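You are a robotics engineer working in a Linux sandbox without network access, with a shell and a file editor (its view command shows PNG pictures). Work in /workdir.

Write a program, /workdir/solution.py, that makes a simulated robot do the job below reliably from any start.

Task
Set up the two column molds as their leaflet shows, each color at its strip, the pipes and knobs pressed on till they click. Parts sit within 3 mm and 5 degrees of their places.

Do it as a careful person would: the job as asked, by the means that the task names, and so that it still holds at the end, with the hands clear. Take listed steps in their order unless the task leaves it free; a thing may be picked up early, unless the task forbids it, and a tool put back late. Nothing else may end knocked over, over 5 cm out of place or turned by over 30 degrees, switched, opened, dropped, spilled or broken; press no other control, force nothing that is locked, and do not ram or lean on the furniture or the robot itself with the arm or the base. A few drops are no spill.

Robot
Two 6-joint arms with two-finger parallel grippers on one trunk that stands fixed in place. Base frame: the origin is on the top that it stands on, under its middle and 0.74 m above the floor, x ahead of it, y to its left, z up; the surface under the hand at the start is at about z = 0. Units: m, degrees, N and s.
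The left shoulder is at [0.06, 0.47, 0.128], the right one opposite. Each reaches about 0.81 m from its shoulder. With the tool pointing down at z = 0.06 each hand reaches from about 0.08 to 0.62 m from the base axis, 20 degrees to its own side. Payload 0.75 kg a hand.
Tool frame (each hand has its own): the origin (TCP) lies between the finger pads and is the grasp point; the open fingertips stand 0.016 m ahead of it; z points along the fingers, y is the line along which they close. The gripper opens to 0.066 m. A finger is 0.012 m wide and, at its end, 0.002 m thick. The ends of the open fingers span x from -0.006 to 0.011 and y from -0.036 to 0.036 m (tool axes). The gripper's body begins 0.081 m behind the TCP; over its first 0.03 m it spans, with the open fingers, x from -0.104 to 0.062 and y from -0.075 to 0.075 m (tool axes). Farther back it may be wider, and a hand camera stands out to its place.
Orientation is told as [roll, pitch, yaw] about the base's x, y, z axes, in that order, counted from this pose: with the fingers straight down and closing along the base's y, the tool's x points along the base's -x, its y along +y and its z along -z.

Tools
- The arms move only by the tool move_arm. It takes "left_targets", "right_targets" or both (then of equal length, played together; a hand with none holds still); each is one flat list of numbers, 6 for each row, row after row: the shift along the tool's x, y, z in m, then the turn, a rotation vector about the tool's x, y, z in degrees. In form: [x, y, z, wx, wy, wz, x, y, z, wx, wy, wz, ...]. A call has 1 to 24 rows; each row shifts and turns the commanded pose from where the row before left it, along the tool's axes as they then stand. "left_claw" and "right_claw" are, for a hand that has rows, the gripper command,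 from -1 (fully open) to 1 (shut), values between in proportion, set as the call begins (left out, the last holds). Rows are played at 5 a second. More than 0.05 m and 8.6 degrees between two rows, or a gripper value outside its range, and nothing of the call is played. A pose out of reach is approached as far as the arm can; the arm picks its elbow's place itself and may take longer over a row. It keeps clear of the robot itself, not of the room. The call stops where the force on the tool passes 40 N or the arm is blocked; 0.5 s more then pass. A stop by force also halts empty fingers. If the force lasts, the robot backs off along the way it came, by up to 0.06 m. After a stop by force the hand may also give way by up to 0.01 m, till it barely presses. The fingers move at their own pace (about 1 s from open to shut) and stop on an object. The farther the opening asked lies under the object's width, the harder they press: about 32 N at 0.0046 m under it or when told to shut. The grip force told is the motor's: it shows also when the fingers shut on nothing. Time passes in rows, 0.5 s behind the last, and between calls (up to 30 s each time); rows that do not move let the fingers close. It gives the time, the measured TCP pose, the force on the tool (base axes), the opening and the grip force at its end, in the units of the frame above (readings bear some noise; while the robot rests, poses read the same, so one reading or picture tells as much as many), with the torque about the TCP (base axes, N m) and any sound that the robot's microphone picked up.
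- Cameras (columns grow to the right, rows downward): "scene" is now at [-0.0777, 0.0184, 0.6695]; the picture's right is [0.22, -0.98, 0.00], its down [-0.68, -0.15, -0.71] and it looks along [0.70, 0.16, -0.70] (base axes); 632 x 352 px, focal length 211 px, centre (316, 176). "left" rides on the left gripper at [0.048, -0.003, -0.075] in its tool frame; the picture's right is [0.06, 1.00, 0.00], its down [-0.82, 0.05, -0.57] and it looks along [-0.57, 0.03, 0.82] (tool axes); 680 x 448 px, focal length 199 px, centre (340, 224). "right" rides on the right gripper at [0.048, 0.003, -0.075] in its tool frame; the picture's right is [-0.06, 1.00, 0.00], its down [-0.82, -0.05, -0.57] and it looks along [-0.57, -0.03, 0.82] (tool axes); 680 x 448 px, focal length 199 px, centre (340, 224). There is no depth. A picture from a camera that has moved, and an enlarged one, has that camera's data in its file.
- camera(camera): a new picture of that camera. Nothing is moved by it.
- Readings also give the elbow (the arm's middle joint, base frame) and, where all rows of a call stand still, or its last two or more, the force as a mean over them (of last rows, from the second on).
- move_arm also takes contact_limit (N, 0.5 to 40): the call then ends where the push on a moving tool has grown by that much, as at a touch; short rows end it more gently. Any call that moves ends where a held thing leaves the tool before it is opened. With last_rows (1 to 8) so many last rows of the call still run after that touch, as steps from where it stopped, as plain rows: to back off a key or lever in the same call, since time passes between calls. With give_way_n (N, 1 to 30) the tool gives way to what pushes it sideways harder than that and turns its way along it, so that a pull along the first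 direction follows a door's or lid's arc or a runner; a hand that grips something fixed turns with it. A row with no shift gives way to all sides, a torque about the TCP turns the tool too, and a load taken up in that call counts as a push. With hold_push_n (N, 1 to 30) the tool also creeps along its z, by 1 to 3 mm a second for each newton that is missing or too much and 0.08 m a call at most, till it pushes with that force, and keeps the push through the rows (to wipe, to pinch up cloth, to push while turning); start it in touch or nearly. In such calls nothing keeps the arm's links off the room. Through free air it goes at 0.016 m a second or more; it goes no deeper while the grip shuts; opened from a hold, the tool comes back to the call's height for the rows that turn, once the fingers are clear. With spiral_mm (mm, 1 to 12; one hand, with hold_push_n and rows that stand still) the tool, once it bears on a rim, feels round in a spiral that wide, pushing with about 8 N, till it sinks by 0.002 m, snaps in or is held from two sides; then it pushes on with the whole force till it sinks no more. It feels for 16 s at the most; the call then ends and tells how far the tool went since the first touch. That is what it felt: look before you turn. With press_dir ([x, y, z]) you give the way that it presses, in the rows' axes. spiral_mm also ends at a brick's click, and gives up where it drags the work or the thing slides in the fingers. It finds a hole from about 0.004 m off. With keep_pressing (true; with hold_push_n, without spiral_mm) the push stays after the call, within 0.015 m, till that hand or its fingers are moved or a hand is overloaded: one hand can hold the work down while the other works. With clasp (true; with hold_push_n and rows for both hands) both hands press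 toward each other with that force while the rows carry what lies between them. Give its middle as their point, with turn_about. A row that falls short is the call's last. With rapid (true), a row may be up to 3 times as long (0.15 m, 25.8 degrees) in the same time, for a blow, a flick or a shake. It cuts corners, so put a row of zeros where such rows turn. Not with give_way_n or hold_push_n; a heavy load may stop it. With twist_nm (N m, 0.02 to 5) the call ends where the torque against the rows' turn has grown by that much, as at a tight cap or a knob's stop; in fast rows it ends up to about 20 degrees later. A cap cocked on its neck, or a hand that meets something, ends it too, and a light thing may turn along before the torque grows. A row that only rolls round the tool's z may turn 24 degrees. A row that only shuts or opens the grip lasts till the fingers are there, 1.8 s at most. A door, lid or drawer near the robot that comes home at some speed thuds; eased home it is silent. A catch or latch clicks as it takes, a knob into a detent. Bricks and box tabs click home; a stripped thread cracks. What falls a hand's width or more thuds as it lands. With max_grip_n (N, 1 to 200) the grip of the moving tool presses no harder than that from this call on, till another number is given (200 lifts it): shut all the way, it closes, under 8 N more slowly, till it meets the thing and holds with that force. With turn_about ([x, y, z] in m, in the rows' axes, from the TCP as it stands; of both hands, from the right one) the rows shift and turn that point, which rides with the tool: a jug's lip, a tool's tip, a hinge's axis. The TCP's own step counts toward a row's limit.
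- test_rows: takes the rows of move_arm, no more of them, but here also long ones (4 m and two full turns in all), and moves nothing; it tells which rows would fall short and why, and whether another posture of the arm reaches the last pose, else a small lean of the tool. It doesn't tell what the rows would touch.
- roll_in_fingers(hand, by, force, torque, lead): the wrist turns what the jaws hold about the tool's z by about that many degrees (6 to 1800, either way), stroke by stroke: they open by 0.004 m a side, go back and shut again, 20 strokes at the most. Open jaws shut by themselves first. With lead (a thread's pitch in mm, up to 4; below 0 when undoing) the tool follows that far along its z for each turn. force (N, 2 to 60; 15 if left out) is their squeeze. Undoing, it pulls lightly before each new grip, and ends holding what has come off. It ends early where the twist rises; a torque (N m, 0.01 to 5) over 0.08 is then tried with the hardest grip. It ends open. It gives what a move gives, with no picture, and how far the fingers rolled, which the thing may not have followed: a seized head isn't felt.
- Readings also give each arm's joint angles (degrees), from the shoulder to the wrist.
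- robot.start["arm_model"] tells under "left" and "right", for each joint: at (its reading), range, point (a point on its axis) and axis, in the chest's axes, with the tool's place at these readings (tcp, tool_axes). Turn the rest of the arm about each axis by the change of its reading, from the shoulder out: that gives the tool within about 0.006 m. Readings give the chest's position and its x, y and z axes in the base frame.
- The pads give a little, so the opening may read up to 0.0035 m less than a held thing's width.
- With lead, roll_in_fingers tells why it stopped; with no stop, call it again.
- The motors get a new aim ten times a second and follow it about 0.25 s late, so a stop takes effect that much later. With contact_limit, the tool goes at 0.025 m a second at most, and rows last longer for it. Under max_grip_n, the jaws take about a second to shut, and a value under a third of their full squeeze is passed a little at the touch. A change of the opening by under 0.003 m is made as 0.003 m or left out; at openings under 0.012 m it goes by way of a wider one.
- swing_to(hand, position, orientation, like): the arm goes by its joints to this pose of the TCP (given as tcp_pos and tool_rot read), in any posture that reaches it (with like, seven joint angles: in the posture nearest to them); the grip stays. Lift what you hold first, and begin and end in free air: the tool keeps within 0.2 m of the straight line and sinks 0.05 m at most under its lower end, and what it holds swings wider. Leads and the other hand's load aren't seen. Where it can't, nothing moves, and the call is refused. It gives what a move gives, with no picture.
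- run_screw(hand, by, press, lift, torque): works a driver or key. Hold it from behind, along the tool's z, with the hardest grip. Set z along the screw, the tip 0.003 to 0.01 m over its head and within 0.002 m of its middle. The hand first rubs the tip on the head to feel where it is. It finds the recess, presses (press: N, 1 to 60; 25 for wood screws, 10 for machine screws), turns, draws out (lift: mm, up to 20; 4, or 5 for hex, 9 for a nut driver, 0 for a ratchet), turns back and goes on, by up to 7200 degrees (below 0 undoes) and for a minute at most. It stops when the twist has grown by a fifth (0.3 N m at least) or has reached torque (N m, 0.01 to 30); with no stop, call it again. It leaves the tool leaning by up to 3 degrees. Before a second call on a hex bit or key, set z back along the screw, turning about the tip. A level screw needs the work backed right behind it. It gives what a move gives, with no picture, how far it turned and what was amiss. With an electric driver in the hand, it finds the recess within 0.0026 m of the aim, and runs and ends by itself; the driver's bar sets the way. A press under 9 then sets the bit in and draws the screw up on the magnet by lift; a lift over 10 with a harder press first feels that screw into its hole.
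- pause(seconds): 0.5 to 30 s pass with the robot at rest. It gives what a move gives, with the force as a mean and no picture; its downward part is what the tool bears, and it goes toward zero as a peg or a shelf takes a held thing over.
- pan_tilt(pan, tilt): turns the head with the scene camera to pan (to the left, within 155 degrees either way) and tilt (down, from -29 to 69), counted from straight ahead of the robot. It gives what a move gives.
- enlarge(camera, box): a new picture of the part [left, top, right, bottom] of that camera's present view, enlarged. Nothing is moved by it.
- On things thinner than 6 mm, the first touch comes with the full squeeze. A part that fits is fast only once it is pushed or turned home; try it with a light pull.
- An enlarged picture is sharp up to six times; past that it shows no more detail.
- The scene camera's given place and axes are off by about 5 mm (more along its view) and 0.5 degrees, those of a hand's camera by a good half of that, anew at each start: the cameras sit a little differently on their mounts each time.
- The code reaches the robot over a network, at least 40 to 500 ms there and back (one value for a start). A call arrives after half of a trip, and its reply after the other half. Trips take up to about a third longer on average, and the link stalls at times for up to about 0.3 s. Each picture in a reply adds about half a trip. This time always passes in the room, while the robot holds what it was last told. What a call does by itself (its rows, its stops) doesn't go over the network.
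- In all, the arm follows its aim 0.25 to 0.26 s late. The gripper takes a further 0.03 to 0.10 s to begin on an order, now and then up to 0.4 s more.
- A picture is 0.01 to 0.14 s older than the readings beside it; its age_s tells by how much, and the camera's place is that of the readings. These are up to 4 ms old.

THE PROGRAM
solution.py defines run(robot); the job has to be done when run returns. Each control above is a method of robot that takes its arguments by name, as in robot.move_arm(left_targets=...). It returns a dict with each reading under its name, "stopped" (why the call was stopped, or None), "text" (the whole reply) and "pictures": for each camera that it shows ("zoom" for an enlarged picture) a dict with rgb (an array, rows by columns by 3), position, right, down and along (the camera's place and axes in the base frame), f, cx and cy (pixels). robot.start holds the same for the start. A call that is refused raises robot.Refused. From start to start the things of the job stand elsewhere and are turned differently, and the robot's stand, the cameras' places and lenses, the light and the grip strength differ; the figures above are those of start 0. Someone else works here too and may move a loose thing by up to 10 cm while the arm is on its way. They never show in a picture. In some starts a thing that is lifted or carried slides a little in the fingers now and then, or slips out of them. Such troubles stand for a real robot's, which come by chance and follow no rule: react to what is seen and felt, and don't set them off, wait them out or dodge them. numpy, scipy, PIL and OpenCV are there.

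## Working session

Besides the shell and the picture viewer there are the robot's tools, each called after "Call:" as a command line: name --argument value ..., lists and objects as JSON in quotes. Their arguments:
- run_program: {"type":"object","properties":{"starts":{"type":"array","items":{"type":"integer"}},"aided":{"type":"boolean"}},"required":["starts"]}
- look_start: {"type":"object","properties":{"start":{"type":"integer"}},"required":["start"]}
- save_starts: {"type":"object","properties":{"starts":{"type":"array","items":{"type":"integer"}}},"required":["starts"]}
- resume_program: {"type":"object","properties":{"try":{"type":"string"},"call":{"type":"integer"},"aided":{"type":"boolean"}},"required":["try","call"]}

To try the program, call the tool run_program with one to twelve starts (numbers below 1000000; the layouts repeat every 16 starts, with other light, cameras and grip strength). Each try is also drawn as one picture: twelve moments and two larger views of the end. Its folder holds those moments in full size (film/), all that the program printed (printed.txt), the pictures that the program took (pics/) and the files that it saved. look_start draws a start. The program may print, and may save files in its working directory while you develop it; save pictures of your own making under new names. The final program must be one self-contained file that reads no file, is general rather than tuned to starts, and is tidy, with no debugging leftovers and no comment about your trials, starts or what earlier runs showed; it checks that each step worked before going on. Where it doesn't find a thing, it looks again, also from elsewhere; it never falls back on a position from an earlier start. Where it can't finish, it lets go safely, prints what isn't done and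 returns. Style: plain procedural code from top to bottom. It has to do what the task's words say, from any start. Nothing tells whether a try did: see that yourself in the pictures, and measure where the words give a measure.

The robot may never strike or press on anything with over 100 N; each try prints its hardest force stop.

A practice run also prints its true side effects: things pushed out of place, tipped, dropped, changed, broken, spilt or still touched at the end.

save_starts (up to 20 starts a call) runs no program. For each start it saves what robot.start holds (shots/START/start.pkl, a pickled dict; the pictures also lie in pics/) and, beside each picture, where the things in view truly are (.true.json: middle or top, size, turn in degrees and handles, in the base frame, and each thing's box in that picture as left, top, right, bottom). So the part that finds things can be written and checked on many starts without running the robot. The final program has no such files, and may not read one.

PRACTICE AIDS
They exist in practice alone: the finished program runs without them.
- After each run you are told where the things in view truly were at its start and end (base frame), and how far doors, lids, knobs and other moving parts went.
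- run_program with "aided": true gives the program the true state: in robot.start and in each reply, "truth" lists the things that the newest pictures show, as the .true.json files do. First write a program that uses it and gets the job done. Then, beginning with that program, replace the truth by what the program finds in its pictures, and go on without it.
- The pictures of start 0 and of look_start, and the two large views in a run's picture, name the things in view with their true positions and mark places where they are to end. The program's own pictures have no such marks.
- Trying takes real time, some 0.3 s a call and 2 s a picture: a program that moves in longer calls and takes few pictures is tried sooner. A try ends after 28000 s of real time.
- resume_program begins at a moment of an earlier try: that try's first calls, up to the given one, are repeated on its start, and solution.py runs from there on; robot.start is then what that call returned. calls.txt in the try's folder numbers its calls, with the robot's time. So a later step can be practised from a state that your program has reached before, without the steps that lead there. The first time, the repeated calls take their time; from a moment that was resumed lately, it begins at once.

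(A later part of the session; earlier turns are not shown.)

```bash
cd /workdir && cat src/p3*.py
```

```text
# ---------------------------------------------------------------- shapes


def new_body(kind, T, colour=None, opening=0.0):
    return Record(kind=kind, T=T, colour=colour, opening=opening, placed=False, fell=False, delivered=False, refuted=[])


def line(start, end, step):
    """Points along a straight edge, each followed by the edge's direction."""
    start, end = np.array(start, float), np.array(end, float)
    count = int(np.clip(length(end - start) / step, 2, 100))
    return np.c_[start + np.outer((np.arange(count) + 0.5) / count, end - start), np.tile(unit(end - start), (count, 1))]


def ring(radius, z, step, y=0.0):
    a = np.linspace(0, 2 * np.pi, int(np.clip(2 * np.pi * radius / step, 16, 160)), endpoint=False)
    return np.c_[radius * np.cos(a), y + radius * np.sin(a), z + 0 * a, -np.sin(a), np.cos(a), 0 * a]


def rectangle(x0, x1, y0, y1, z, step):
    corners = [(x0, y0, z), (x1, y0, z), (x1, y1, z), (x0, y1, z)]
    return np.vstack([line(corners[i - 1], corners[i], step) for i in range(4)])


def flanks(radius, z0, z1, eye, step):
    """The two sides of a cylinder as seen from eye."""
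    distance = length(eye[:2])
    if distance < 1.05 * radius:
        return np.zeros((0, 6))
    angles = np.arctan2(eye[1], eye[0]) + np.array([1, -1]) * np.arccos(radius / distance)
    return np.vstack([line([x, y, z0], [x, y, z1], step) for x, y in radius * np.c_[np.cos(angles), np.sin(angles)]])


def rounded_end(radius, top, rounding, eye, step):
    """The outline of a cylinder's rounded upper edge as seen from eye."""
    edge = ring(radius - rounding, top - rounding, step)
    outward, sight = unit(edge[:, :3] * [1, 1, 0]), unit(eye - edge[:, :3])
    normal = unit(outward * sight[:, 2:] - UP * (outward * sight).sum(1, keepdims=True))
    edge[:, :3] += rounding * normal
    return edge[(normal[:, 2] > 0) & (sight[:, 2] > 0)]


def box_corners(low, high):
    return np.array(list(product(*zip(low, high))))


def on_both_fingers(points, opening):
    return [(points + [0, opening / 2, 0]) * [1, side, 1] for side in (-1, 1)]


def outline(body, eye, step):
    """The edges of a body that may show from eye, in the body's frame."""
    if body.kind == "stand":
        edges = [rectangle(-STAND_HALF_WIDTH, STAND_HALF_WIDTH, -STAND_HALF_LENGTH, STAND_HALF_LENGTH, z, step)
                 for z in (STAND_HEIGHT, PLINTH_HEIGHT)]
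        for y in (-SEAT_OFFSET, SEAT_OFFSET):
            edges.append(rectangle(STRIP_NEAR, STRIP_FAR, y - STRIP_HALF_LENGTH, y + STRIP_HALF_LENGTH, STAND_HEIGHT, step))
            if not any(part.placed and world.seats.get(part.seat) == y for part in world.parts):
                edges.append(ring(RECESS_RADIUS, STAND_HEIGHT, step, y))
    elif body.kind == "cup":
        edges = [ring(CUP_RADIUS, CUP_HEIGHT, step), ring(CUP_BORE, CUP_HEIGHT - CUP_CHAMFER, step), ring(CUP_RADIUS, 0, step),
                 flanks(CUP_RADIUS, 0, CUP_HEIGHT, eye, step)]
    elif body.kind == "pipe":
        edges = [flanks(PIPE_RADIUS, 0, PIPE_LENGTH, eye, step)]
        for z, outward in ((0, -1), (PIPE_LENGTH, 1)):
            rim = ring(PIPE_RADIUS, z - outward * PIPE_CHAMFER, step)
            facing = (eye[2] - z) * outward > 0
            edges += [rim, ring(PIPE_BORE, z, step)] if facing else [rim[rim[:, :2] @ eye[:2] > PIPE_RADIUS**2]]
    elif body.kind == "screen":
        bare = PIPE_LENGTH if body.placed else 0.014
        edges = [flanks(ROD_RADIUS, bare, ROD_LENGTH - ROD_TAPER, eye, step * (1 if body.placed else 2)), ring(ROD_TIP_RADIUS, ROD_LENGTH, step / 2)]
        if not body.placed:
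            edges.append(ring(DISC_RADIUS, 0, step))
            edges[-1][(edges[-1][:, :2] @ eye[:2] < DISC_RADIUS**2) == (eye[2] > 0), 2] = DISC_HEIGHT
    elif body.kind == "bar":
        edges = [rectangle(-BAR_HALF_WIDTH, BAR_HALF_WIDTH, -BAR_HALF_LENGTH, BAR_HALF_LENGTH, z, step) for z in (LUG_HEIGHT, BAR_HEIGHT)]
        for y in (-SEAT_OFFSET, SEAT_OFFSET):
            edges.append(ring(HOLE_RADIUS, BAR_HEIGHT * (eye[2] > 0), step / 2, y))
            if lean(body.T) > 45 * DEG:
                edges.append(rectangle(-LUG_HALF_WIDTH, LUG_HALF_WIDTH, y - LUG_HALF_LENGTH, y + LUG_HALF_LENGTH, 0, step))
    elif body.kind == "knob":
        edges = [ring(KNOB_RADIUS, 0, step), ring(ROD_RADIUS, 0, step), flanks(KNOB_RADIUS, 0, KNOB_HEIGHT - KNOB_ROUNDING, eye, step),
                 rounded_end(KNOB_RADIUS, KNOB_HEIGHT, KNOB_ROUNDING, eye, step)]
    else:
        edges = [line(corner[a], corner[a] + share * (corner[b] - corner[a]), step)
                 for corner in on_both_fingers(FINGER, body.opening) for a, b, share in ((0, 1, 1), (0, 4, 0.7), (3, 7, 0.55))]
    return np.vstack(edges)


@lru_cache(maxsize=64)
def opaque_parts(kind, opening):
    """What of a body blocks the view: convex solids as planes, and tubes as (bore, radius, foot, top)."""
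    spare = box_corners([-0.001, 0, 0], [0.001, 0.001, 0.001])
    solids, tubes = {
        "stand": ([box_corners([-STAND_HALF_WIDTH, -STAND_HALF_LENGTH, 0], [STAND_HALF_WIDTH, STAND_HALF_LENGTH, STAND_HEIGHT])], []),
        "cup": ([], [(CUP_BORE, CUP_RADIUS, 0, CUP_HEIGHT - CUP_CHAMFER / 2), (0, CUP_RADIUS, 0, CUP_FLOOR)]),
        "pipe": ([], []),
        "screen": ([], [(0, DISC_RADIUS, 0, DISC_HEIGHT), (0, ROD_RADIUS, 0, ROD_LENGTH - ROD_TAPER)]),
        "bar": ([box_corners([-BAR_HALF_WIDTH, -BAR_HALF_LENGTH, LUG_HEIGHT], [BAR_HALF_WIDTH, BAR_HALF_LENGTH, BAR_HEIGHT])], []),
        "knob": ([], [(0, KNOB_RADIUS, 0, KNOB_HEIGHT - KNOB_ROUNDING)]),
        "fingers": ([*on_both_fingers((FINGER[:, None] + spare).reshape(-1, 3), opening),
                     *on_both_fingers(box_corners(*FINGER_CARRIAGE), opening), box_corners(*FINGER_RAIL)], []),
    }[kind]
    return [np.unique(ConvexHull(corners).equations.round(6), axis=0) for corners in solids], tubes


def cylinder_span(starts, ways, radius):
    """From where to where rays run inside an endless cylinder about z."""
    a, b = (ways[:, :2] ** 2).sum(1) + 1e-12, (starts[:, :2] * ways[:, :2]).sum(1)
    half = np.sqrt(np.maximum(b * b - a * ((starts[:, :2] ** 2).sum(1) - radius**2), 0))
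    return (-b - half) / a, (-b + half) / a


def hidden(points, eye, bodies):
    """Which points lie behind one of the bodies."""
    blocked, skin = np.zeros(len(points), bool), 0.00025
    for body in bodies:
        starts = carry(inverse(body.T), points)
        ways = carry(inverse(body.T), eye) - starts + 1e-9
        solids, tubes = opaque_parts(body.kind, round(body.opening, 4))
        for planes in solids:
            rate = ways @ planes[:, :3].T
            at = -(planes[:, 3] + skin + starts @ planes[:, :3].T) / rate
            blocked |= np.where(rate < 0, at, 0).max(1, initial=0) < np.where(rate > 0, at, 1).min(1, initial=1)
        for bore, radius, foot, top in tubes:
            ends = np.sort([(foot + skin - starts[:, 2]) / ways[:, 2], (top - skin - starts[:, 2]) / ways[:, 2]], 0)
            enter, leave = cylinder_span(starts, ways, radius - skin)
            enter, leave = np.maximum(np.maximum(enter, ends[0]), 0), np.minimum(np.minimum(leave, ends[1]), 1)
            bore_enter, bore_leave = cylinder_span(starts, ways, bore + skin if bore else 0)
            blocked |= (leave > enter) & ~((bore_enter <= enter) & (bore_leave >= leave))
    return blocked


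# ---------------------------------------------------------------- pictures and edge fitting


def camera_pose(picture):
    u, _, vt = np.linalg.svd(np.c_[picture["right"], picture["down"], picture["along"]])
    return pose(picture["position"], u @ vt)


def new_view(picture, T):
    """A picture as lightness, yellowness and redness, with its camera."""
    red, green, blue = np.moveaxis(np.log(picture["rgb"].astype(np.float32) + 10), 2, 0)
    return Record(T=T, f=picture["f"], centre=np.array([picture["cx"], picture["cy"]]), size=np.array(red.shape[::-1]),
                  tones=np.dstack([(red + green + blue) / 3, (red + green) / 2 - blue, red - green]), blurred={}, riders=[]
                  , rgb=picture["rgb"]  #D
                  )


def project(view, points):
    seen = (np.asarray(points) - view.T[:3, 3]) @ view.T[:3, :3]
    return view.centre + view.f * seen[..., :2] / np.maximum(seen[..., 2:], 1e-4)


def in_frame(view, pixels):
    return np.all((pixels > 2) & (pixels < view.size - 2), -1)


def blurred(view, sigma):
    if sigma not in view.blurred:
        view.blurred[sigma] = cv2.GaussianBlur(view.tones, (0, 0), sigma)
    return view.blurred[sigma]


def blockers(view, bodies):
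    """The bodies together with those that ride with the view's camera."""
    return list(bodies) + [Record(**{**vars(body), "T": view.T @ T}) for body, T in view.riders
                           if not any(body is other for other in bodies)]


def visible_edges(view, body, bodies):
    """Edge points of a body that show in the view: in the body's frame, as pixels, and their normals there."""
    eye = carry(inverse(body.T), view.T[:3, 3])
    edges = outline(body, eye, 4 * length(eye) / view.f)
    points = carry(body.T, edges[:, :3])
    pixels = project(view, points)
    shown = in_frame(view, pixels) & (points[:, 2] > -0.002)
    if body.kind != "fingers":
        shown[shown] = ~hidden(points[shown], view.T[:3, 3], blockers(view, bodies))
    along = unit(project(view, points + 1e-4 * edges[:, 3:] @ body.T[:3, :3].T) - pixels)
    return edges[shown, :3], pixels[shown], along[shown, ::-1] * [1, -1]


def nearest_edges(view, pixels, normals, sigma):
    """How far along each normal the likeliest edge of the picture lies, and how clear it is."""
    blur, reach = 0.7 if sigma < 3 else 1.2, int(2.5 * sigma + 2)
    offsets = np.arange(-reach, reach + 0.1, 0.5)
    grid = (pixels[:, None] + offsets[:, None] * normals[:, None] - 0.5).astype(np.float32)
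    tones = cv2.remap(blurred(view, blur), grid[..., 0], grid[..., 1], cv2.INTER_LINEAR, borderMode=cv2.BORDER_REPLICATE)
    slope = length((tones[:, 2:] - tones[:, :-2]) * [1, 1.3, 1.3]) * (blur + 0.7) * 2.5
    before, at, after = slope[:, :-2], slope[:, 1:-1], slope[:, 2:]
    score = ((at >= after) & (at > before)) * at / (at + 0.25) * np.exp(-0.5 * (offsets[2:-2] / sigma) ** 2)
    best, found = (np.arange(len(score)), score.argmax(1)), score.max(1) > 0
    fine = 0.25 * (before - after)[best] / np.minimum((before - 2 * at + after)[best], -1e-9)
    return (offsets[2:-2][best[1]] + fine) * found, np.clip((at[best] - 0.04) / 0.15, 0, 1) * found


def loose(thing, turn, shift, axes=np.eye(3)):
    """Lets a body or camera move in a fit, by about these angles and distances along the axes."""
    frame = np.kron(np.eye(2), axes)
    spread = np.r_[np.broadcast_to(turn, 3), np.broadcast_to(shift, 3)]
    return Record(thing=thing, start=thing.T, weight=frame @ np.diag(1 / spread**2) @ frame.T)


def fit(views, bodies, free, others=(), sigmas=(4, 2.5, 1.5, 1, 1)):
    """Moves the free things until the bodies' edges lie on those of the pictures.

    Each body is told how many of its edge points showed and what share of them found an edge.
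    Returns the information matrix of the free things' twists.
    """
    slots = {id(entry.thing): slice(6 * i, 6 * i + 6) for i, entry in enumerate(free)}
    for sigma in sigmas:
        matches = []
        for view in views:
            for body in bodies:
                points, pixels, normals = visible_edges(view, body, [*bodies, *others])
                if len(points) >= 5:
                    offsets, clarity = nearest_edges(view, pixels, normals, sigma)
                    matches.append(Record(view=view, body=body, points=points, normals=normals, clarity=clarity,
                                          pixels=pixels + offsets[:, None] * normals))
        for tolerance in sigma * np.array([1, 0.6, 0.4]):
            A, b = np.zeros((6 * len(free), 6 * len(free))), np.zeros(6 * len(free))
            for entry in free:
                slot = slots[id(entry.thing)]
                A[slot, slot] += entry.weight
                b[slot] -= entry.weight @ twist_between(entry.start, entry.thing.T)
            for match in matches:
                view, points = match.view, carry(match.body.T, match.points)
                match.misses = ((match.pixels - project(view, points)) * match.normals).sum(1)
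                seen = carry(inverse(view.T), points)
                match.near = np.abs(match.misses) < np.clip(0.0006 * view.f / seen[:, 2], 1, 2)
                gain = np.c_[match.normals, -(match.normals * seen[:, :2]).sum(1) / seen[:, 2]]
                gain = gain * (view.f / seen[:, 2:]) @ view.T[:3, :3].T
                J = np.zeros((len(points), len(b)))
                for thing, sign in ((match.body, 1), (view, -1)):
                    if id(thing) in slots:
                        J[:, slots[id(thing)]] = sign * np.c_[np.cross(points - thing.T[:3, 3], gain), gain]
                weights = match.clarity / (1 + (match.misses / tolerance) ** 2) / sigma**2
                A += J.T @ (J * weights[:, None])
                b += J.T @ (weights * match.misses)
            step = np.linalg.solve(A, b)
            for entry in free:
                entry.thing.T = nudged(entry.thing.T, step[slots[id(entry.thing)]])
    for body in bodies:
        hits = [match.near & (match.clarity > 0.15) for match in matches if match.body is body]
        body.shown = sum(map(len, hits))
        body.support = np.concatenate(hits).mean() if hits else 0.0
    return A


def gradient_moments(view):
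    if not hasattr(view, "moments"):
        dx, dy = (cv2.Sobel(blurred(view, 1.0), -1, *order) / 8 for order in ((1, 0), (0, 1)))
        view.moments = [moment.sum(2) for moment in (dx * dx, dx * dy, dy * dy)]
    return view.moments


def edge_likeness(xx, xy, yy, a, b):
    """From 0 to 1, how much these gradient moments look like an edge with the normal (a, b)."""
    return (a * a * xx + 2 * a * b * xy + b * b * yy) ** 2 / ((xx + yy + 0.0002) * (xx + yy + 1e-6))


def edge_scores(view, body, poses, others=()):
    """For each of many poses near the body's own, about how many of its edge points would lie on an edge."""
    points, _, normals = visible_edges(view, body, [body, *others])
    moments = sample(view, np.dstack(gradient_moments(view)), carry(poses, points))
    return edge_likeness(*np.moveaxis(moments, -1, 0), *normals.T).sum(-1)


def best_shift(view, bodies, reach, others=()):
    """The shift in pixels that best lays the bodies' edges on the picture's, and how well it does."""
    moments = [np.pad(moment, reach) for moment in gradient_moments(view)]
    total, count = np.zeros((2 * reach + 1, 2 * reach + 1), np.float32), 20
    for body in bodies:
        _, pixels, normals = visible_edges(view, body, [*bodies, *others])
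        count += len(pixels)
        for (u, v), normal in zip(pixels.astype(int), normals):
            total += edge_likeness(*(moment[v:v + len(total), u:u + len(total)] for moment in moments), *normal)
    _, best, _, place = cv2.minMaxLoc(cv2.GaussianBlur(total, (0, 0), 1))
    return (np.array(place) - reach) * (best > 0), best / count


def turn_view_onto(view, bodies, turn, shift, others):
    """Turns a camera that may be off by about this angle and distance so that the bodies' edges come close to the picture's."""
    start, trials = view.T, []
    sight = bodies[0].T[:3, 3] - start[:3, 3]
    reach = min(int((3 * turn + 2 * shift / length(sight)) * view.f) + 1, 60)
    for roll in np.linspace(-2.5 * turn, 2.5 * turn, 9) if turn > DEG else [0]:
        view.T = nudged(start, np.r_[roll * unit(sight), 0, 0, 0])
        pixels, score = best_shift(view, bodies, reach, others)
        ray = np.r_[(project(view, bodies[0].T[:3, 3]) - view.centre) / view.f, 1]
        swing = np.cross(unit(ray + np.r_[pixels / view.f, 0]), unit(ray))
        trials.append((score, nudged(view.T, np.r_[view.T[:3, :3] @ swing, 0, 0, 0])))
    view.T = max(trials, key=lambda trial: trial[0])[1]
```

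```bash
cd /workdir && cat src/p4*.py
```

```text
# ---------------------------------------------------------------- finding things


@lru_cache(maxsize=None)
def surface(kind):
    """Points on the outside of a body."""
    def rings(radius, heights):
        return np.vstack([ring(radius, z, 0.012)[:, :3] for z in heights])

    def slab(half_width, half_length, heights):
        return np.vstack([rectangle(-half_width, half_width, -half_length, half_length, z, 0.008)[:, :3] for z in heights])

    return {
        "stand": slab(STAND_HALF_WIDTH, STAND_HALF_LENGTH, (0, STAND_HEIGHT)),
        "cup": rings(CUP_RADIUS, (0, CUP_HEIGHT)),
        "pipe": rings(PIPE_RADIUS, np.linspace(0, PIPE_LENGTH, 5)),
        "screen": np.vstack([rings(DISC_RADIUS, (0, DISC_HEIGHT)), rings(ROD_RADIUS, np.linspace(0.02, ROD_LENGTH, 9))[::4]]),
        "bar": slab(BAR_HALF_WIDTH, BAR_HALF_LENGTH, (0, BAR_HEIGHT)),
        "knob": rings(KNOB_RADIUS, (0, KNOB_HEIGHT)),
    }[kind]


def middle_of(body):
    return carry(body.T, [0, 0, surface(body.kind)[:, 2].max() / 2])


def tipped(kind, degrees):
    """The pose of a part on the table that is tipped this far, with its middle over the origin."""
    R = spin(1, degrees * DEG)
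    middle = middle_of(new_body(kind, pose(R=R)))
    return pose([-middle[0], -middle[1], -(surface(kind) @ R.T)[:, 2].min()], R)


def rest_poses(kind):
    """The ways a part can rest on the table, the usual one first."""
    tips = {"stand": [0], "cup": [0, 180, 90], "pipe": [90, 0], "screen": [0, 97], "bar": [0, 180, 90, 270], "knob": [0, 90, 180]}
    return [tipped(kind, degrees) for degrees in tips[kind]]


def is_on_edge(kind, T):
    return kind == "bar" and abs(T[2, 0]) > 0.8


def flipped(kind, T):
    """The pose of a part that lies in the same place with its top and foot exchanged."""
    return T @ pose((surface(kind)[:, 2].max() + LUG_HEIGHT * is_on_edge(kind, T)) * UP, spin(0, np.pi))


def looks_same_turned(kind, T):
    return kind not in ("stand", "bar") and abs(T[2, 2]) > 0.9


def colour_marks(kind, colour):
    """Groups of points of a body, each with the colour that shows there."""
    points = surface(kind)
    if kind == "stand":
        strips = [[(STRIP_NEAR + STRIP_FAR) / 2, side * SEAT_OFFSET + y, STAND_HEIGHT] for side in (-1, 1) for y in (-0.013, 0, 0.013)]
        return [("dark", points[points[:, 0] > -0.03][::3] * [0.85, 0.93, 1]), ("strip", np.array(strips))]
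    if kind == "screen":
        return [(colour, np.vstack([ring(DISC_RADIUS - 0.002, 0.002, 1)[:, :3], ring(0.004, 0.006, 1)[::2, :3]]))]
    middle = points.mean(0)
    return [(colour, middle + (points - middle) * ([0.6, 0.95, 0.6] if kind == "bar" else [0.85, 0.85, 0.93]))]


def ramp(values, start, full):
    return np.clip((values - start) / (full - start), 0, 1)


def on_table(view, pixels, z=0.0):
    """Where the rays through these pixels meet a level plane."""
    rays = np.concatenate([(pixels - view.centre) / view.f, np.ones(pixels.shape[:-1] + (1,))], -1) @ view.T[:3, :3].T
    return view.T[:3, 3] + rays * ((z - view.T[2, 3]) / np.minimum(rays[..., 2], -1e-3))[..., None]


def pixel_grid(view):
    return np.moveaxis(np.indices(view.size[::-1])[::-1], 0, -1) + 0.5


def colour_maps(view):
    """For each colour of the kit, how much each pixel has it, judged against the table's wood."""
    if not hasattr(view, "colours"):
        tones = blurred(view, 0.7)
        places = on_table(view, pixel_grid(view)[::4, ::4])
        near = (places[..., 0] > 0) & (places[..., 0] < 0.55) & (np.abs(places[..., 1] - 0.1) < 0.45)
        samples = tones[::4, ::4][near] if near.sum() > 300 else tones[::4, ::4].reshape(-1, 3)
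        samples = samples[samples[:, 0] > np.percentile(samples[:, 0], 90) - 0.6]
        wood = np.median(samples[samples[:, 1] > np.percentile(samples[:, 1], 80) - 0.12], 0)
        light, yellow, red = np.moveaxis(tones - wood, 2, 0)
        view.colours = {
            "blue": ramp(yellow, -0.4, -0.55) * ramp(red, -0.15, -0.28),
            "pink": ramp(red, 0.12, 0.24) * ramp(yellow, 0.1, -0.02),
            "grey": ramp(yellow, -0.07, -0.13) * ramp(yellow, -0.6, -0.45) * ramp(red, 0.04, -0.01) * ramp(light, -0.75, -0.5),
            "tan": ramp(yellow, 0.05, 0.12) * ramp(yellow, 0.55, 0.4) * ramp(red, 0.3, 0.22),
            "dark": ramp(light, -0.4, -0.65) * ramp(yellow, -0.08, -0.16),
            "wood": ramp(np.abs(yellow), 0.16, 0.1) * ramp(np.abs(red), 0.13, 0.08) * ramp(light, -0.8, -0.6),
        }
        view.colours["strip"] = np.maximum(view.colours["blue"], view.colours["pink"])
    return view.colours


def sample(view, image, points):
    """The image's values where these points show; zero outside of it."""
    pixels = project(view, points)
    u, v = np.moveaxis(np.clip(pixels, 0, view.size - 1).astype(int), -1, 0)
    values = image[v, u]
    values[~in_frame(view, pixels)] = 0
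    return values


def colour_score(view, kind, colour, T, unclaimed=1):
    """How well the picture has a body's colours if the body is at these poses."""
    scores = [sample(view, colour_maps(view)[name] * unclaimed, carry(T, points)).mean(-1) for name, points in colour_marks(kind, colour)]
    return np.prod(scores, 0) ** (1 / len(scores))


def silhouettes(view, bodies, margin):
    """The pixels that the bodies cover, and those within margin pixels of them."""
    mask = np.zeros(view.size[::-1], np.uint8)
    for body in bodies:
        points = surface(body.kind)
        pieces = [points[points[:, 2] < 0.01], points[points[:, 2] > 0.01]] if body.kind == "screen" else [points]
        for piece in pieces:
            pixels = np.clip(project(view, carry(body.T, piece)), -3000, 3000)
            cv2.fillConvexPoly(mask, cv2.convexHull(pixels.astype(np.int32)), 1)
    return cv2.dilate(mask, cv2.getStructuringElement(cv2.MORPH_ELLIPSE, (2 * margin + 1,) * 2)) > 0


def before_backdrop(points):
    """How far points lie in front of the leaflets, which lean back."""
    return np.interp(points[..., 1], GRID_Y, world.backdrop) + points[..., 2] * LEAFLET_SLOPE - points[..., 0]


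def guesses(view, kind, colour, known):
    """Likely poses of a part on the table by its colours, the best first."""
    places = TABLE[(TABLE[..., 0] > 0.02) & (np.abs(TABLE[..., 1] - 0.1) < 0.48) & (before_backdrop(TABLE) > 0.008)]
    places = places[distance_to(places + 0.01 * UP, known) > 0.006]
    beyond = before_backdrop(on_table(view, pixel_grid(view))) < 0
    unclaimed = np.where(silhouettes(view, known, 1) | beyond, 0.4, 1).astype(np.float32)
    name, marks = colour_marks(kind, colour)[0]
    nearby = cv2.dilate(cv2.blur(colour_maps(view)[name] * unclaimed, (3, 3)), np.ones((5, 5)))
    found = []
    for rank, rest in enumerate(rest_poses(kind)):
        turns = [0] if looks_same_turned(kind, rest) else np.arange(0, 360 if kind == "stand" else 180, 6) * DEG
        ranked = []
        for turn in turns:
            T = pose(R=spin(2, turn)) @ rest
            probes = carry(T, marks[::len(marks) // 7])
            likely = places[sample(view, nearby, places + probes.mean(0)) > 0.35]
            likely = likely[sample(view, nearby, likely[:, None] + probes).mean(1) > 0.45]
            poses = shifted(T, likely)
            ranked += zip(colour_score(view, kind, colour, poses, unclaimed) - 0.2 * (rank > 0), likely, poses)
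        kept = []
        for score, place, T in sorted(ranked, key=lambda entry: -entry[0]):
            if score < 0.25 or len(kept) == 3:
                break
            if all(length(place - other) > 0.03 for other in kept):
                kept.append(place)
                found.append((score, T))
    return [T for _, T in sorted(found, key=lambda entry: -entry[0])]


def darkness_of_holes(view, bar, others):
    """From 0 to 1, how dark the picture is where the bar's holes should show. It tells which side the bar lies on."""
    sight = unit(carry(inverse(bar.T), view.T[:3, 3]))
    spots = carry(bar.T, [[[0, y + beside, BAR_HEIGHT * (sight[2] > 0)] for beside in (0, -0.01, 0.01)] for y in (-SEAT_OFFSET, SEAT_OFFSET)])
    light = sample(view, blurred(view, 0.7)[..., 0], spots[~hidden(spots[:, 0], view.T[:3, 3], others)])
    return ramp(light @ [1, -0.5, -0.5], -0.1, -0.5).mean() if len(light) and abs(sight[2]) > 0.3 else 0.7


def level_grid(reach, step):
    """Level shifts by up to reach either way."""
    x, y = np.meshgrid(*[np.linspace(-reach, reach, 2 * int(min(reach / step, 20)) + 3)] * 2)
    return np.c_[x.ravel(), y.ravel(), np.zeros(x.size)]


def fit_on_table(view, body, others, reach, swing=0.0, give=1e-5):
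    """Fits a body that rests within reach of its pose and is turned by up to swing. Returns the merit of that fit.

    give is how far the camera's height may be off.
    """
    start, pivot = body.T, carry(body.T, colour_marks(body.kind, body.colour)[0][1].mean(0))
    shifts = level_grid(reach, 1.5 * length(pivot - view.T[:3, 3]) / view.f)
    trials = []
    for turn in [0] if looks_same_turned(body.kind, start) else np.arange(-swing, swing + 0.001, 3 * DEG):
        body.T = pose(pivot, spin(2, turn)) @ shifted(start, -pivot)
        scores = edge_scores(view, body, shifted(body.T, shifts), others)
        trials.append((scores.max(), shifted(body.T, shifts[scores.argmax()])))
    body.T = max(trials, key=lambda trial: trial[0])[1]
    fit([view], [body], [loose(body, [2 * give, 2 * give, 10 * DEG], [0.01, 0.01, give])], others)
    merit = body.support * min(1.0, colour_score(view, body.kind, body.colour, body.T) / 0.7) * min(1.0, body.shown / 25)
    return merit * (0.7 + 0.3 * darkness_of_holes(view, body, others) if body.kind == "bar" else 1)


def map_surroundings(view, known):
    """Notes where the free table ends, at the leaflets and the wall, and what else lies on it."""
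    wood = sample(view, colour_maps(view)["wood"], TABLE) > 0.5
    patches, _ = ndimage.label(ndimage.binary_opening(wood, np.ones((3, 3))))
    bare = np.isin(patches, np.flatnonzero(np.bincount(patches.ravel())[1:] > 300) + 1)
    ends = np.where(bare, TABLE[..., 0], -1).max(0)
    world.backdrop = ndimage.grey_erosion(ndimage.grey_closing(ends, 41, mode="nearest"), 5)
    world.wall = np.median(np.where(bare, TABLE[..., 1], -1).max(1)[(GRID_X > 0.25) & (GRID_X < 0.55)])
    unexplained = sample(view, ~silhouettes(view, known, int(view.f / 60)), TABLE) & (before_backdrop(TABLE) > 0.01)
    clutter = ndimage.binary_opening(~wood & unexplained, np.ones((2, 2)))
    world.clutter = ndimage.distance_transform_edt(~clutter) * GRID_STEP
```

```bash
cd /workdir && cat src/p5*.py
```

```text
# ---------------------------------------------------------------- keeping clear


def distance_to(points, bodies):
    """Distance from each point to the nearest of the bodies, taken as solid; below zero inside."""
    nearest = np.ones(points.shape[:-1])
    for body in bodies:
        local = (points - body.T[:3, 3]) @ body.T[:3, :3]
        if body.kind in ("stand", "bar"):
            size = surface(body.kind).max(0)
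            pieces = [np.abs(local - UP * size[2] / 2) - size * [1, 1, 0.5]]
        else:
            cylinders = {"cup": [(CUP_RADIUS, CUP_HEIGHT)], "pipe": [(PIPE_RADIUS, PIPE_LENGTH)], "knob": [(KNOB_RADIUS, KNOB_HEIGHT)],
                         "screen": [(DISC_RADIUS, DISC_HEIGHT), (ROD_RADIUS + 0.002, ROD_LENGTH)]}[body.kind]
            radial = np.hypot(local[..., 0], local[..., 1])
            pieces = [np.stack([radial - radius, np.abs(local[..., 2] - height / 2) - height / 2], -1) for radius, height in cylinders]
        for beyond in pieces:
            nearest = np.minimum(nearest, length(np.maximum(beyond, 0)) + np.minimum(beyond.max(-1), 0))
    return nearest


def box_points(low, high):
    """Points on the edges and faces of a box."""
    axes = [np.linspace(a, b, int((b - a) / 0.018) + 2) for a, b in zip(low, high)]
    points = np.array(list(product(*axes)))
    return points[((points == low) | (points == high)).any(1)]


@lru_cache(maxsize=16)
def hand_points(opening):
    """Points of the fingers, and of the rest of the hand, in tool axes."""
    finger = np.vstack([FINGER[:4] + share * (FINGER[4:] - FINGER[:4]) for share in (0, 0.15, 0.3, 0.5, 0.75, 1)])
    bulk = [box_points(*box) for box in (FINGER_RAIL, *HAND_BOXES)] + on_both_fingers(box_corners(*FINGER_CARRIAGE), opening)
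    return np.vstack(on_both_fingers(finger, opening)), np.vstack(bulk)


def distance_to_room(points):
    """Distance from each point to the leaflets, the wall, the head's pole and what else lies on the table."""
    x, y, z = np.moveaxis(points, -1, 0)
    cells = [np.clip(((axis - grid[0]) / GRID_STEP + 0.5).astype(int), 0, len(grid) - 1) for axis, grid in ((x, GRID_X), (y, GRID_Y))]
    return np.min([np.hypot(world.clutter[cells[0], cells[1]], np.maximum(z - CLUTTER_HEIGHT, 0)),
                   np.maximum(before_backdrop(points), z - LEAFLET_HEIGHT), world.wall - 0.01 - y, np.hypot(x, y) - 0.05], 0)


def distance_to_link(points, start, end):
    start, way = start[:, None], (end - start)[:, None]
    share = np.clip(((points - start) * way).sum(-1) / (way * way).sum(-1), 0, 1)
    return length(points - start - share[..., None] * way)


def clearance(arm, q, opening, bodies, target=None, load=None):
    """The least room that the arm has at each of the joint angles q; load is a held part's points in tool axes.

    At a target the fingers are guided by sight: they may all but touch it, and their other room counts threefold.
    """
    T, joints, _ = chain(arm, q + arm.offsets)
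    T, (shoulder, _, elbow, wrist, _, _) = arm.correction @ T, carry(arm.correction, joints)
    fingers, bulk = (carry(T, points) for points in hand_points(round(opening, 3)))
    shares = np.linspace(0, 1, 7)[:, None]
    links = np.concatenate([elbow[:, None] + shares * (wrist - elbow)[:, None],
                            wrist[:, None] + 0.06 * shares[::3] * T[:, None, :3, 2]], 1)
    hand = bulk if load is None else np.concatenate([bulk, carry(T, load)], 1)

    def room(points, obstacles):
        return np.min([distance_to(points, obstacles), distance_to_room(points), points[..., 2]], (0, 2))

    rooms = [room(fingers, bodies) * (3 if target else 1), room(hand, bodies + [target] * bool(target)) - 0.002,
             room(links, bodies) - 0.045]
    rooms.append(100 * distance_to(fingers, [target] * bool(target)).min(1))
    rooms.append(distance_to_link(hand, elbow, wrist + 0.2 * (elbow - wrist)).min(1) - 0.03)
    rooms.append(distance_to_link(hand, shoulder - 0.1 * UP, elbow).min(1) - 0.07)
    parked = world.arms["left" if arm.side == "right" else "right"].shoulder[1]
    rooms.append(np.abs(hand[..., 1] - parked).min(1) - 0.1)
    return np.min(rooms, 0)


def known_bodies(without=None):
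    """The stand and all parts whose place is known and that are not in a hand."""
    held = [arm.held for arm in world.arms.values()]
    return [body for body in [world.stand, *world.parts]
            if body.T is not None and body is not without and not any(body is part for part in held)]


def load_of(arm):
    return None if arm.held is None else carry(arm.in_hand, surface(arm.held.kind))


def route(arm, goal):
    """Joint angles to pass through on a clear way to goal, found by growing a tree from each end."""
    bodies, load, ends = known_bodies(), load_of(arm), np.array([arm.q, goal])
    at_ends = clearance(arm, ends, arm.opening, bodies, load=load)
    scale = np.array([0.5, 0.5, 0.4, 0.25, 0.25, 0.12])

    def clear(start, end):
        q = np.linspace(start, end, int(length((end - start) * scale) / 0.015) + 2)
        needed = np.minimum(0.03, (at_ends - 0.003 + 0.15 * length((q[:, None] - ends) * scale)).min(1))
        return all(np.all(clearance(arm, q[i::4], arm.opening, bodies, load=load) > needed[i::4]) for i in range(min(4, len(q))))

    trees = [[[arm.q]], [[goal]]]
    path = [arm.q, goal] if clear(arm.q, goal) else None
    for attempt in range(600):
        if path:
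            break
        mine, other = trees[attempt % 2], trees[1 - attempt % 2]
        if attempt < 80:
            raised = ends[0] + world.random.random() * (ends[1] - ends[0]) - np.array([0, 12, 8, 0, 0, 0]) * DEG
            q = np.clip(raised + world.random.normal(size=6) * 10 * DEG, JOINT_LOW, JOINT_HIGH)
        else:
            q = world.random.uniform(JOINT_LOW, JOINT_HIGH)
        branch = min(mine, key=lambda nodes: length((nodes[-1] - q) * scale))
        q = branch[-1] + (q - branch[-1]) * min(1.0, 0.15 / length((q - branch[-1]) * scale))
        if clear(branch[-1], q):
            mine.append(branch + [q])
            facing = min(other, key=lambda nodes: length((nodes[-1] - q) * scale))
            if clear(q, facing[-1]):
                path = (mine[-1] + facing[::-1])[::1 - 2 * (attempt % 2)]
    if not path:
        raise Trouble("no clear way for the arm")
    short, at = [], 0
    while at < len(path) - 1:
        at = next(i for i in range(len(path) - 1, at, -1) if i == at + 1 or clear(path[at], path[i]))
        short.append(path[at])
    return short


def travel(arm, goal):
    """Takes the arm through free air to the joint angles goal."""
    if np.isnan(goal).any():
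        raise Trouble("a pose is out of reach")
    arm.correction = arm.mounting
    stops = [arm.q] + route(arm, goal)
    slowing = goal + (stops[-2] - goal) * min(0.5, 2 * DEG / (np.abs(stops[-2] - goal).max() + 1e-9))
    aims = [aim_for(arm, q, q) for q in stops[1:-1]] + [aim_for(arm, q, stops[-2]) for q in (slowing, (slowing + 3 * goal) / 4, goal)]
    arrived = drive(arm, aims, 0.04 if arm.held is None else 0.03)
    miss = twist_between(tool_pose(arm), tool_pose(arm, goal))
    note("  travel", len(stops) - 1, miss[:3] / DEG, miss[3:] * 1000)  #D
    if not arrived or length(miss[:3]) > 6 * DEG or length(miss[3:]) > 0.02:
        raise Trouble("the arm was stopped on its way")


# ---------------------------------------------------------------- choosing grasps


def turns_about_axis(kind):
    """The turns after which a part fits its place just the same."""
    return pose(R=spin(2, np.arange(0, 360, 180 if kind == "bar" else 15) * DEG))


def hold_for(kind, T):
    return HOLDS["bar on edge" if is_on_edge(kind, T) else "fallen screen" if kind == "screen" and lean(T) > 45 * DEG else kind]


def opening_for(hold):
    return hold.width + 2 * hold.spare


def grasps_for(kind, hold, makeshift):
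    """Tool poses in a part's frame, and their costs. Those along the first index differ by a turn that doesn't matter.

    Makeshift grasps only serve to move a part on the table. The bar is then also taken off its middle, or with the
    hand leaning away from what stands beside it.
    """
    tilts = np.arange(-180, 180, 7.5)
    variants = [(pose(), 0, 0)]
    if hold is HOLDS["bar on edge"]:
        variants = [(pose([0, y, (BAR_HEIGHT + LUG_HEIGHT) / 2], spin(1, 90 * DEG)) @ turn, 0, 20 * abs(y))
                    for y in (0, -0.019, 0.019, -0.072, 0.072) for turn in turns_about_axis(kind)]
    elif hold is HOLDS["fallen screen"]:
        variants = [(pose(z * UP), 0, 20 * abs(z)) for z in (0, -0.045, -0.025, 0.02, 0.04)]
    elif makeshift and kind == "bar":
        variants += [(pose([0, y, 0]), 0, 20 * abs(y)) for y in (-0.03, 0.03, -0.06, 0.06)]
        variants += [(pose(0.00015 * abs(roll) * UP), roll, abs(roll) / 8) for roll in (-8, 8, -15, 15)]
    grasps, costs = [], []
    for frame, roll, cost in variants:
        R = spin(2, 90 * DEG) @ spin(1, tilts * DEG) @ spin(0, roll * DEG) @ TOOL_DOWN
        grasps.append(frame @ pose(hold.height * UP - R @ [PINCH_X, 0, hold.depth], R))
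        costs.append(cost + np.minimum(((np.abs(tilts) - hold.tilt) / 25) ** 2, 2 if makeshift else np.inf))
    return turns_about_axis(kind)[:, None] @ np.concatenate(grasps), np.concatenate(costs)


def way_out(tool):
    """The direction nearest to upward in which open fingers leave what lies between them."""
    return unit(UP - tool[..., :3, 1] * tool[..., 2:3, 1])


def share_of_stand_in_view(arm, q):
    camera = world.cameras[arm.side]
    seen = carry(inverse(tool_pose(arm, q) @ arm.lens) @ world.stand.T, surface("stand"))
    return in_frame(camera, camera.centre + camera.f * seen[..., :2] / np.maximum(seen[..., 2:], 1e-4)).mean(-1)


def pose_costs(arm, tools, hold, target, lift):
    """How awkward it is to come down by lift to each tool pose; infinite where it can't be done."""
    stages = np.array([joints_for(arm, shifted(tools, share * lift * way_out(tools))) for share in (0, 0.4, 1)])
    usable = ~np.isnan(stages).any((0, -1)) & (tools[..., 2, 2] < -0.4) & (np.abs(tools[..., 2, 1]) < 0.82)
    costs = np.full(usable.shape, np.inf)
    if usable.any():
        q = stages[:, usable]
        bodies = known_bodies(world.part)
        room = np.min([clearance(arm, stage, opening_for(hold), bodies, target) for stage in q], 0)
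        margin = np.minimum(q - JOINT_LOW, JOINT_HIGH - q).min(0)
        awkward = 4 * ramp(room, 0.02, 0.005) ** 2 + 2 * (ramp(margin, 10 * DEG, 0) ** 2).sum(-1)
        awkward += 0.4 * q[0, :, 3] ** 2 + 0.1 * q[0, :, 5] ** 2 + 6 * tools[usable][:, 2, 1] ** 2
        awkward += 3 * ramp(q[..., 2].max(0), 125 * DEG, 155 * DEG) ** 2
        if distance_to(target.T[:3, 3] * [1, 1, 0], [world.stand]) < 0.001:
            awkward += 20 * ramp(share_of_stand_in_view(arm, q[-1]), 0.7, 0.1) ** 2
        costs[usable] = np.where((room > 0.006) & (margin.min(-1) > 0), awkward, np.inf)
    return costs


def ways_to_take(kind, start, makeshift=False):
    """For each arm, the grasps by which it can take a part from start, with their costs. Either end of a pipe will do."""
    hold, ways = hold_for(kind, start), []
    grasps, grasp_costs = grasps_for(kind, hold, makeshift)
    for arm, T in product(world.arms.values(), [start, flipped(kind, start)] if kind == "pipe" else [start]):
        costs = pose_costs(arm, T @ grasps, hold, new_body(kind, T), HOVER) + grasp_costs + 0.5 * (not arm.sightings)
        costs += 0.5 * world.setbacks * world.random.random(costs.shape)
        possible = np.isfinite(costs.min(0))
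        if possible.any():
            ways.append(Record(kind=kind, arm=arm, hold=hold, start=T, grasps=grasps[:, possible], costs=costs[:, possible]))
    return ways


def plan_move(ways, goal, lift):
    """The best of these ways to take a part that lets it be set down at goal. Its cost is infinite if there is none."""
    plans = [Record(cost=np.inf)]
    for way in ways:
        costs = way.costs + pose_costs(way.arm, goal @ way.grasps, way.hold, new_body(way.kind, goal), lift).min(0)
        grasp = way.grasps[np.unravel_index(costs.argmin(), costs.shape)]
        plans.append(Record(arm=way.arm, hold=way.hold, start=way.start, grasp=grasp, goal=goal, cost=costs.min()))
    return min(plans, key=lambda plan: plan.cost)


def free_places():
    """Places on the table with much room around them, the nearest to the stand first."""
    places = TABLE[::8, ::8].reshape(-1, 3)
    places = places[(places[:, 0] > 0.14) & (np.abs(places[:, 1] - 0.1) < 0.35)] + 0.01 * UP
    room = np.minimum(distance_to(places, known_bodies(world.part)), distance_to_room(places))
    order = np.argsort(0.25 * length(places - world.stand.T[:3, 3]) - np.minimum(room, 0.09))
    return [places[i] * [1, 1, 0] for i in order if room[i] > 0.04]


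def lies_free(kind, T):
    points = carry(T, surface(kind))
    return min(distance_to(points, known_bodies(world.part)).min(), distance_to_room(points).min()) > 0.015


def spots_at(place, kind, T):
    """The poses in which a part that now has the pose T could be set down at this place, none more overturned than it is.

    A bar that lies on its edge is also set down leaning so far that it drops onto its lugs.
    """
    rests = [tipped(kind, degrees) for degrees in (37, -37, 90, -90)] if is_on_edge(kind, T) else rest_poses(kind)
    turns = {"bar": (0, 90), "pipe": (0, 90)}.get(kind, (0, 90, 180, 270))
    spots = [pose(place, spin(2, turn * DEG)) @ rest for rest in rests if lean(rest) < lean(T) + 5 * DEG
             for turn in (turns[:1] if looks_same_turned(kind, rest) else turns)]
    return [spot for spot in spots if lies_free(kind, spot)]


def onward_cost(kind, T, goal, lift):
    """What it costs to bring a part on from T to goal, if need be after righting it where it lies."""
    if kind == "bar" and lean(T) < 45 * DEG:
        T = level(T)
    cost = plan_move(ways_to_take(kind, T), goal, lift).cost
    if np.isfinite(cost) or lean(T) < 45 * DEG:
        return cost
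    ways, place = ways_to_take(kind, T, makeshift=True), middle_of(new_body(kind, T)) * [1, 1, 0]
    righted = [spot for spot in spots_at(place, kind, T) if lean(spot) < lean(T) - 45 * DEG]
    return 12 * lean(T) + min((plan_move(ways, spot, HOVER).cost for spot in righted), default=np.inf)


def plan_relay(part, goal, lift):
    """The best move of a part to another place or side on the table from which it can be brought on to goal."""
    ways, best = ways_to_take(part.kind, part.T, makeshift=True), Record(cost=np.inf)
    for count, place in enumerate(free_places()[::3]):
        if not ways or best.cost < 6 + 3 * max(count - 3, 0):
            break
        for spot in spots_at(place, part.kind, part.T):
            plan = plan_move(ways, spot, HOVER)
            if plan.cost < best.cost:
                plan.cost += onward_cost(part.kind, spot, goal, lift)
                best = plan if plan.cost < best.cost else best
    return best
```

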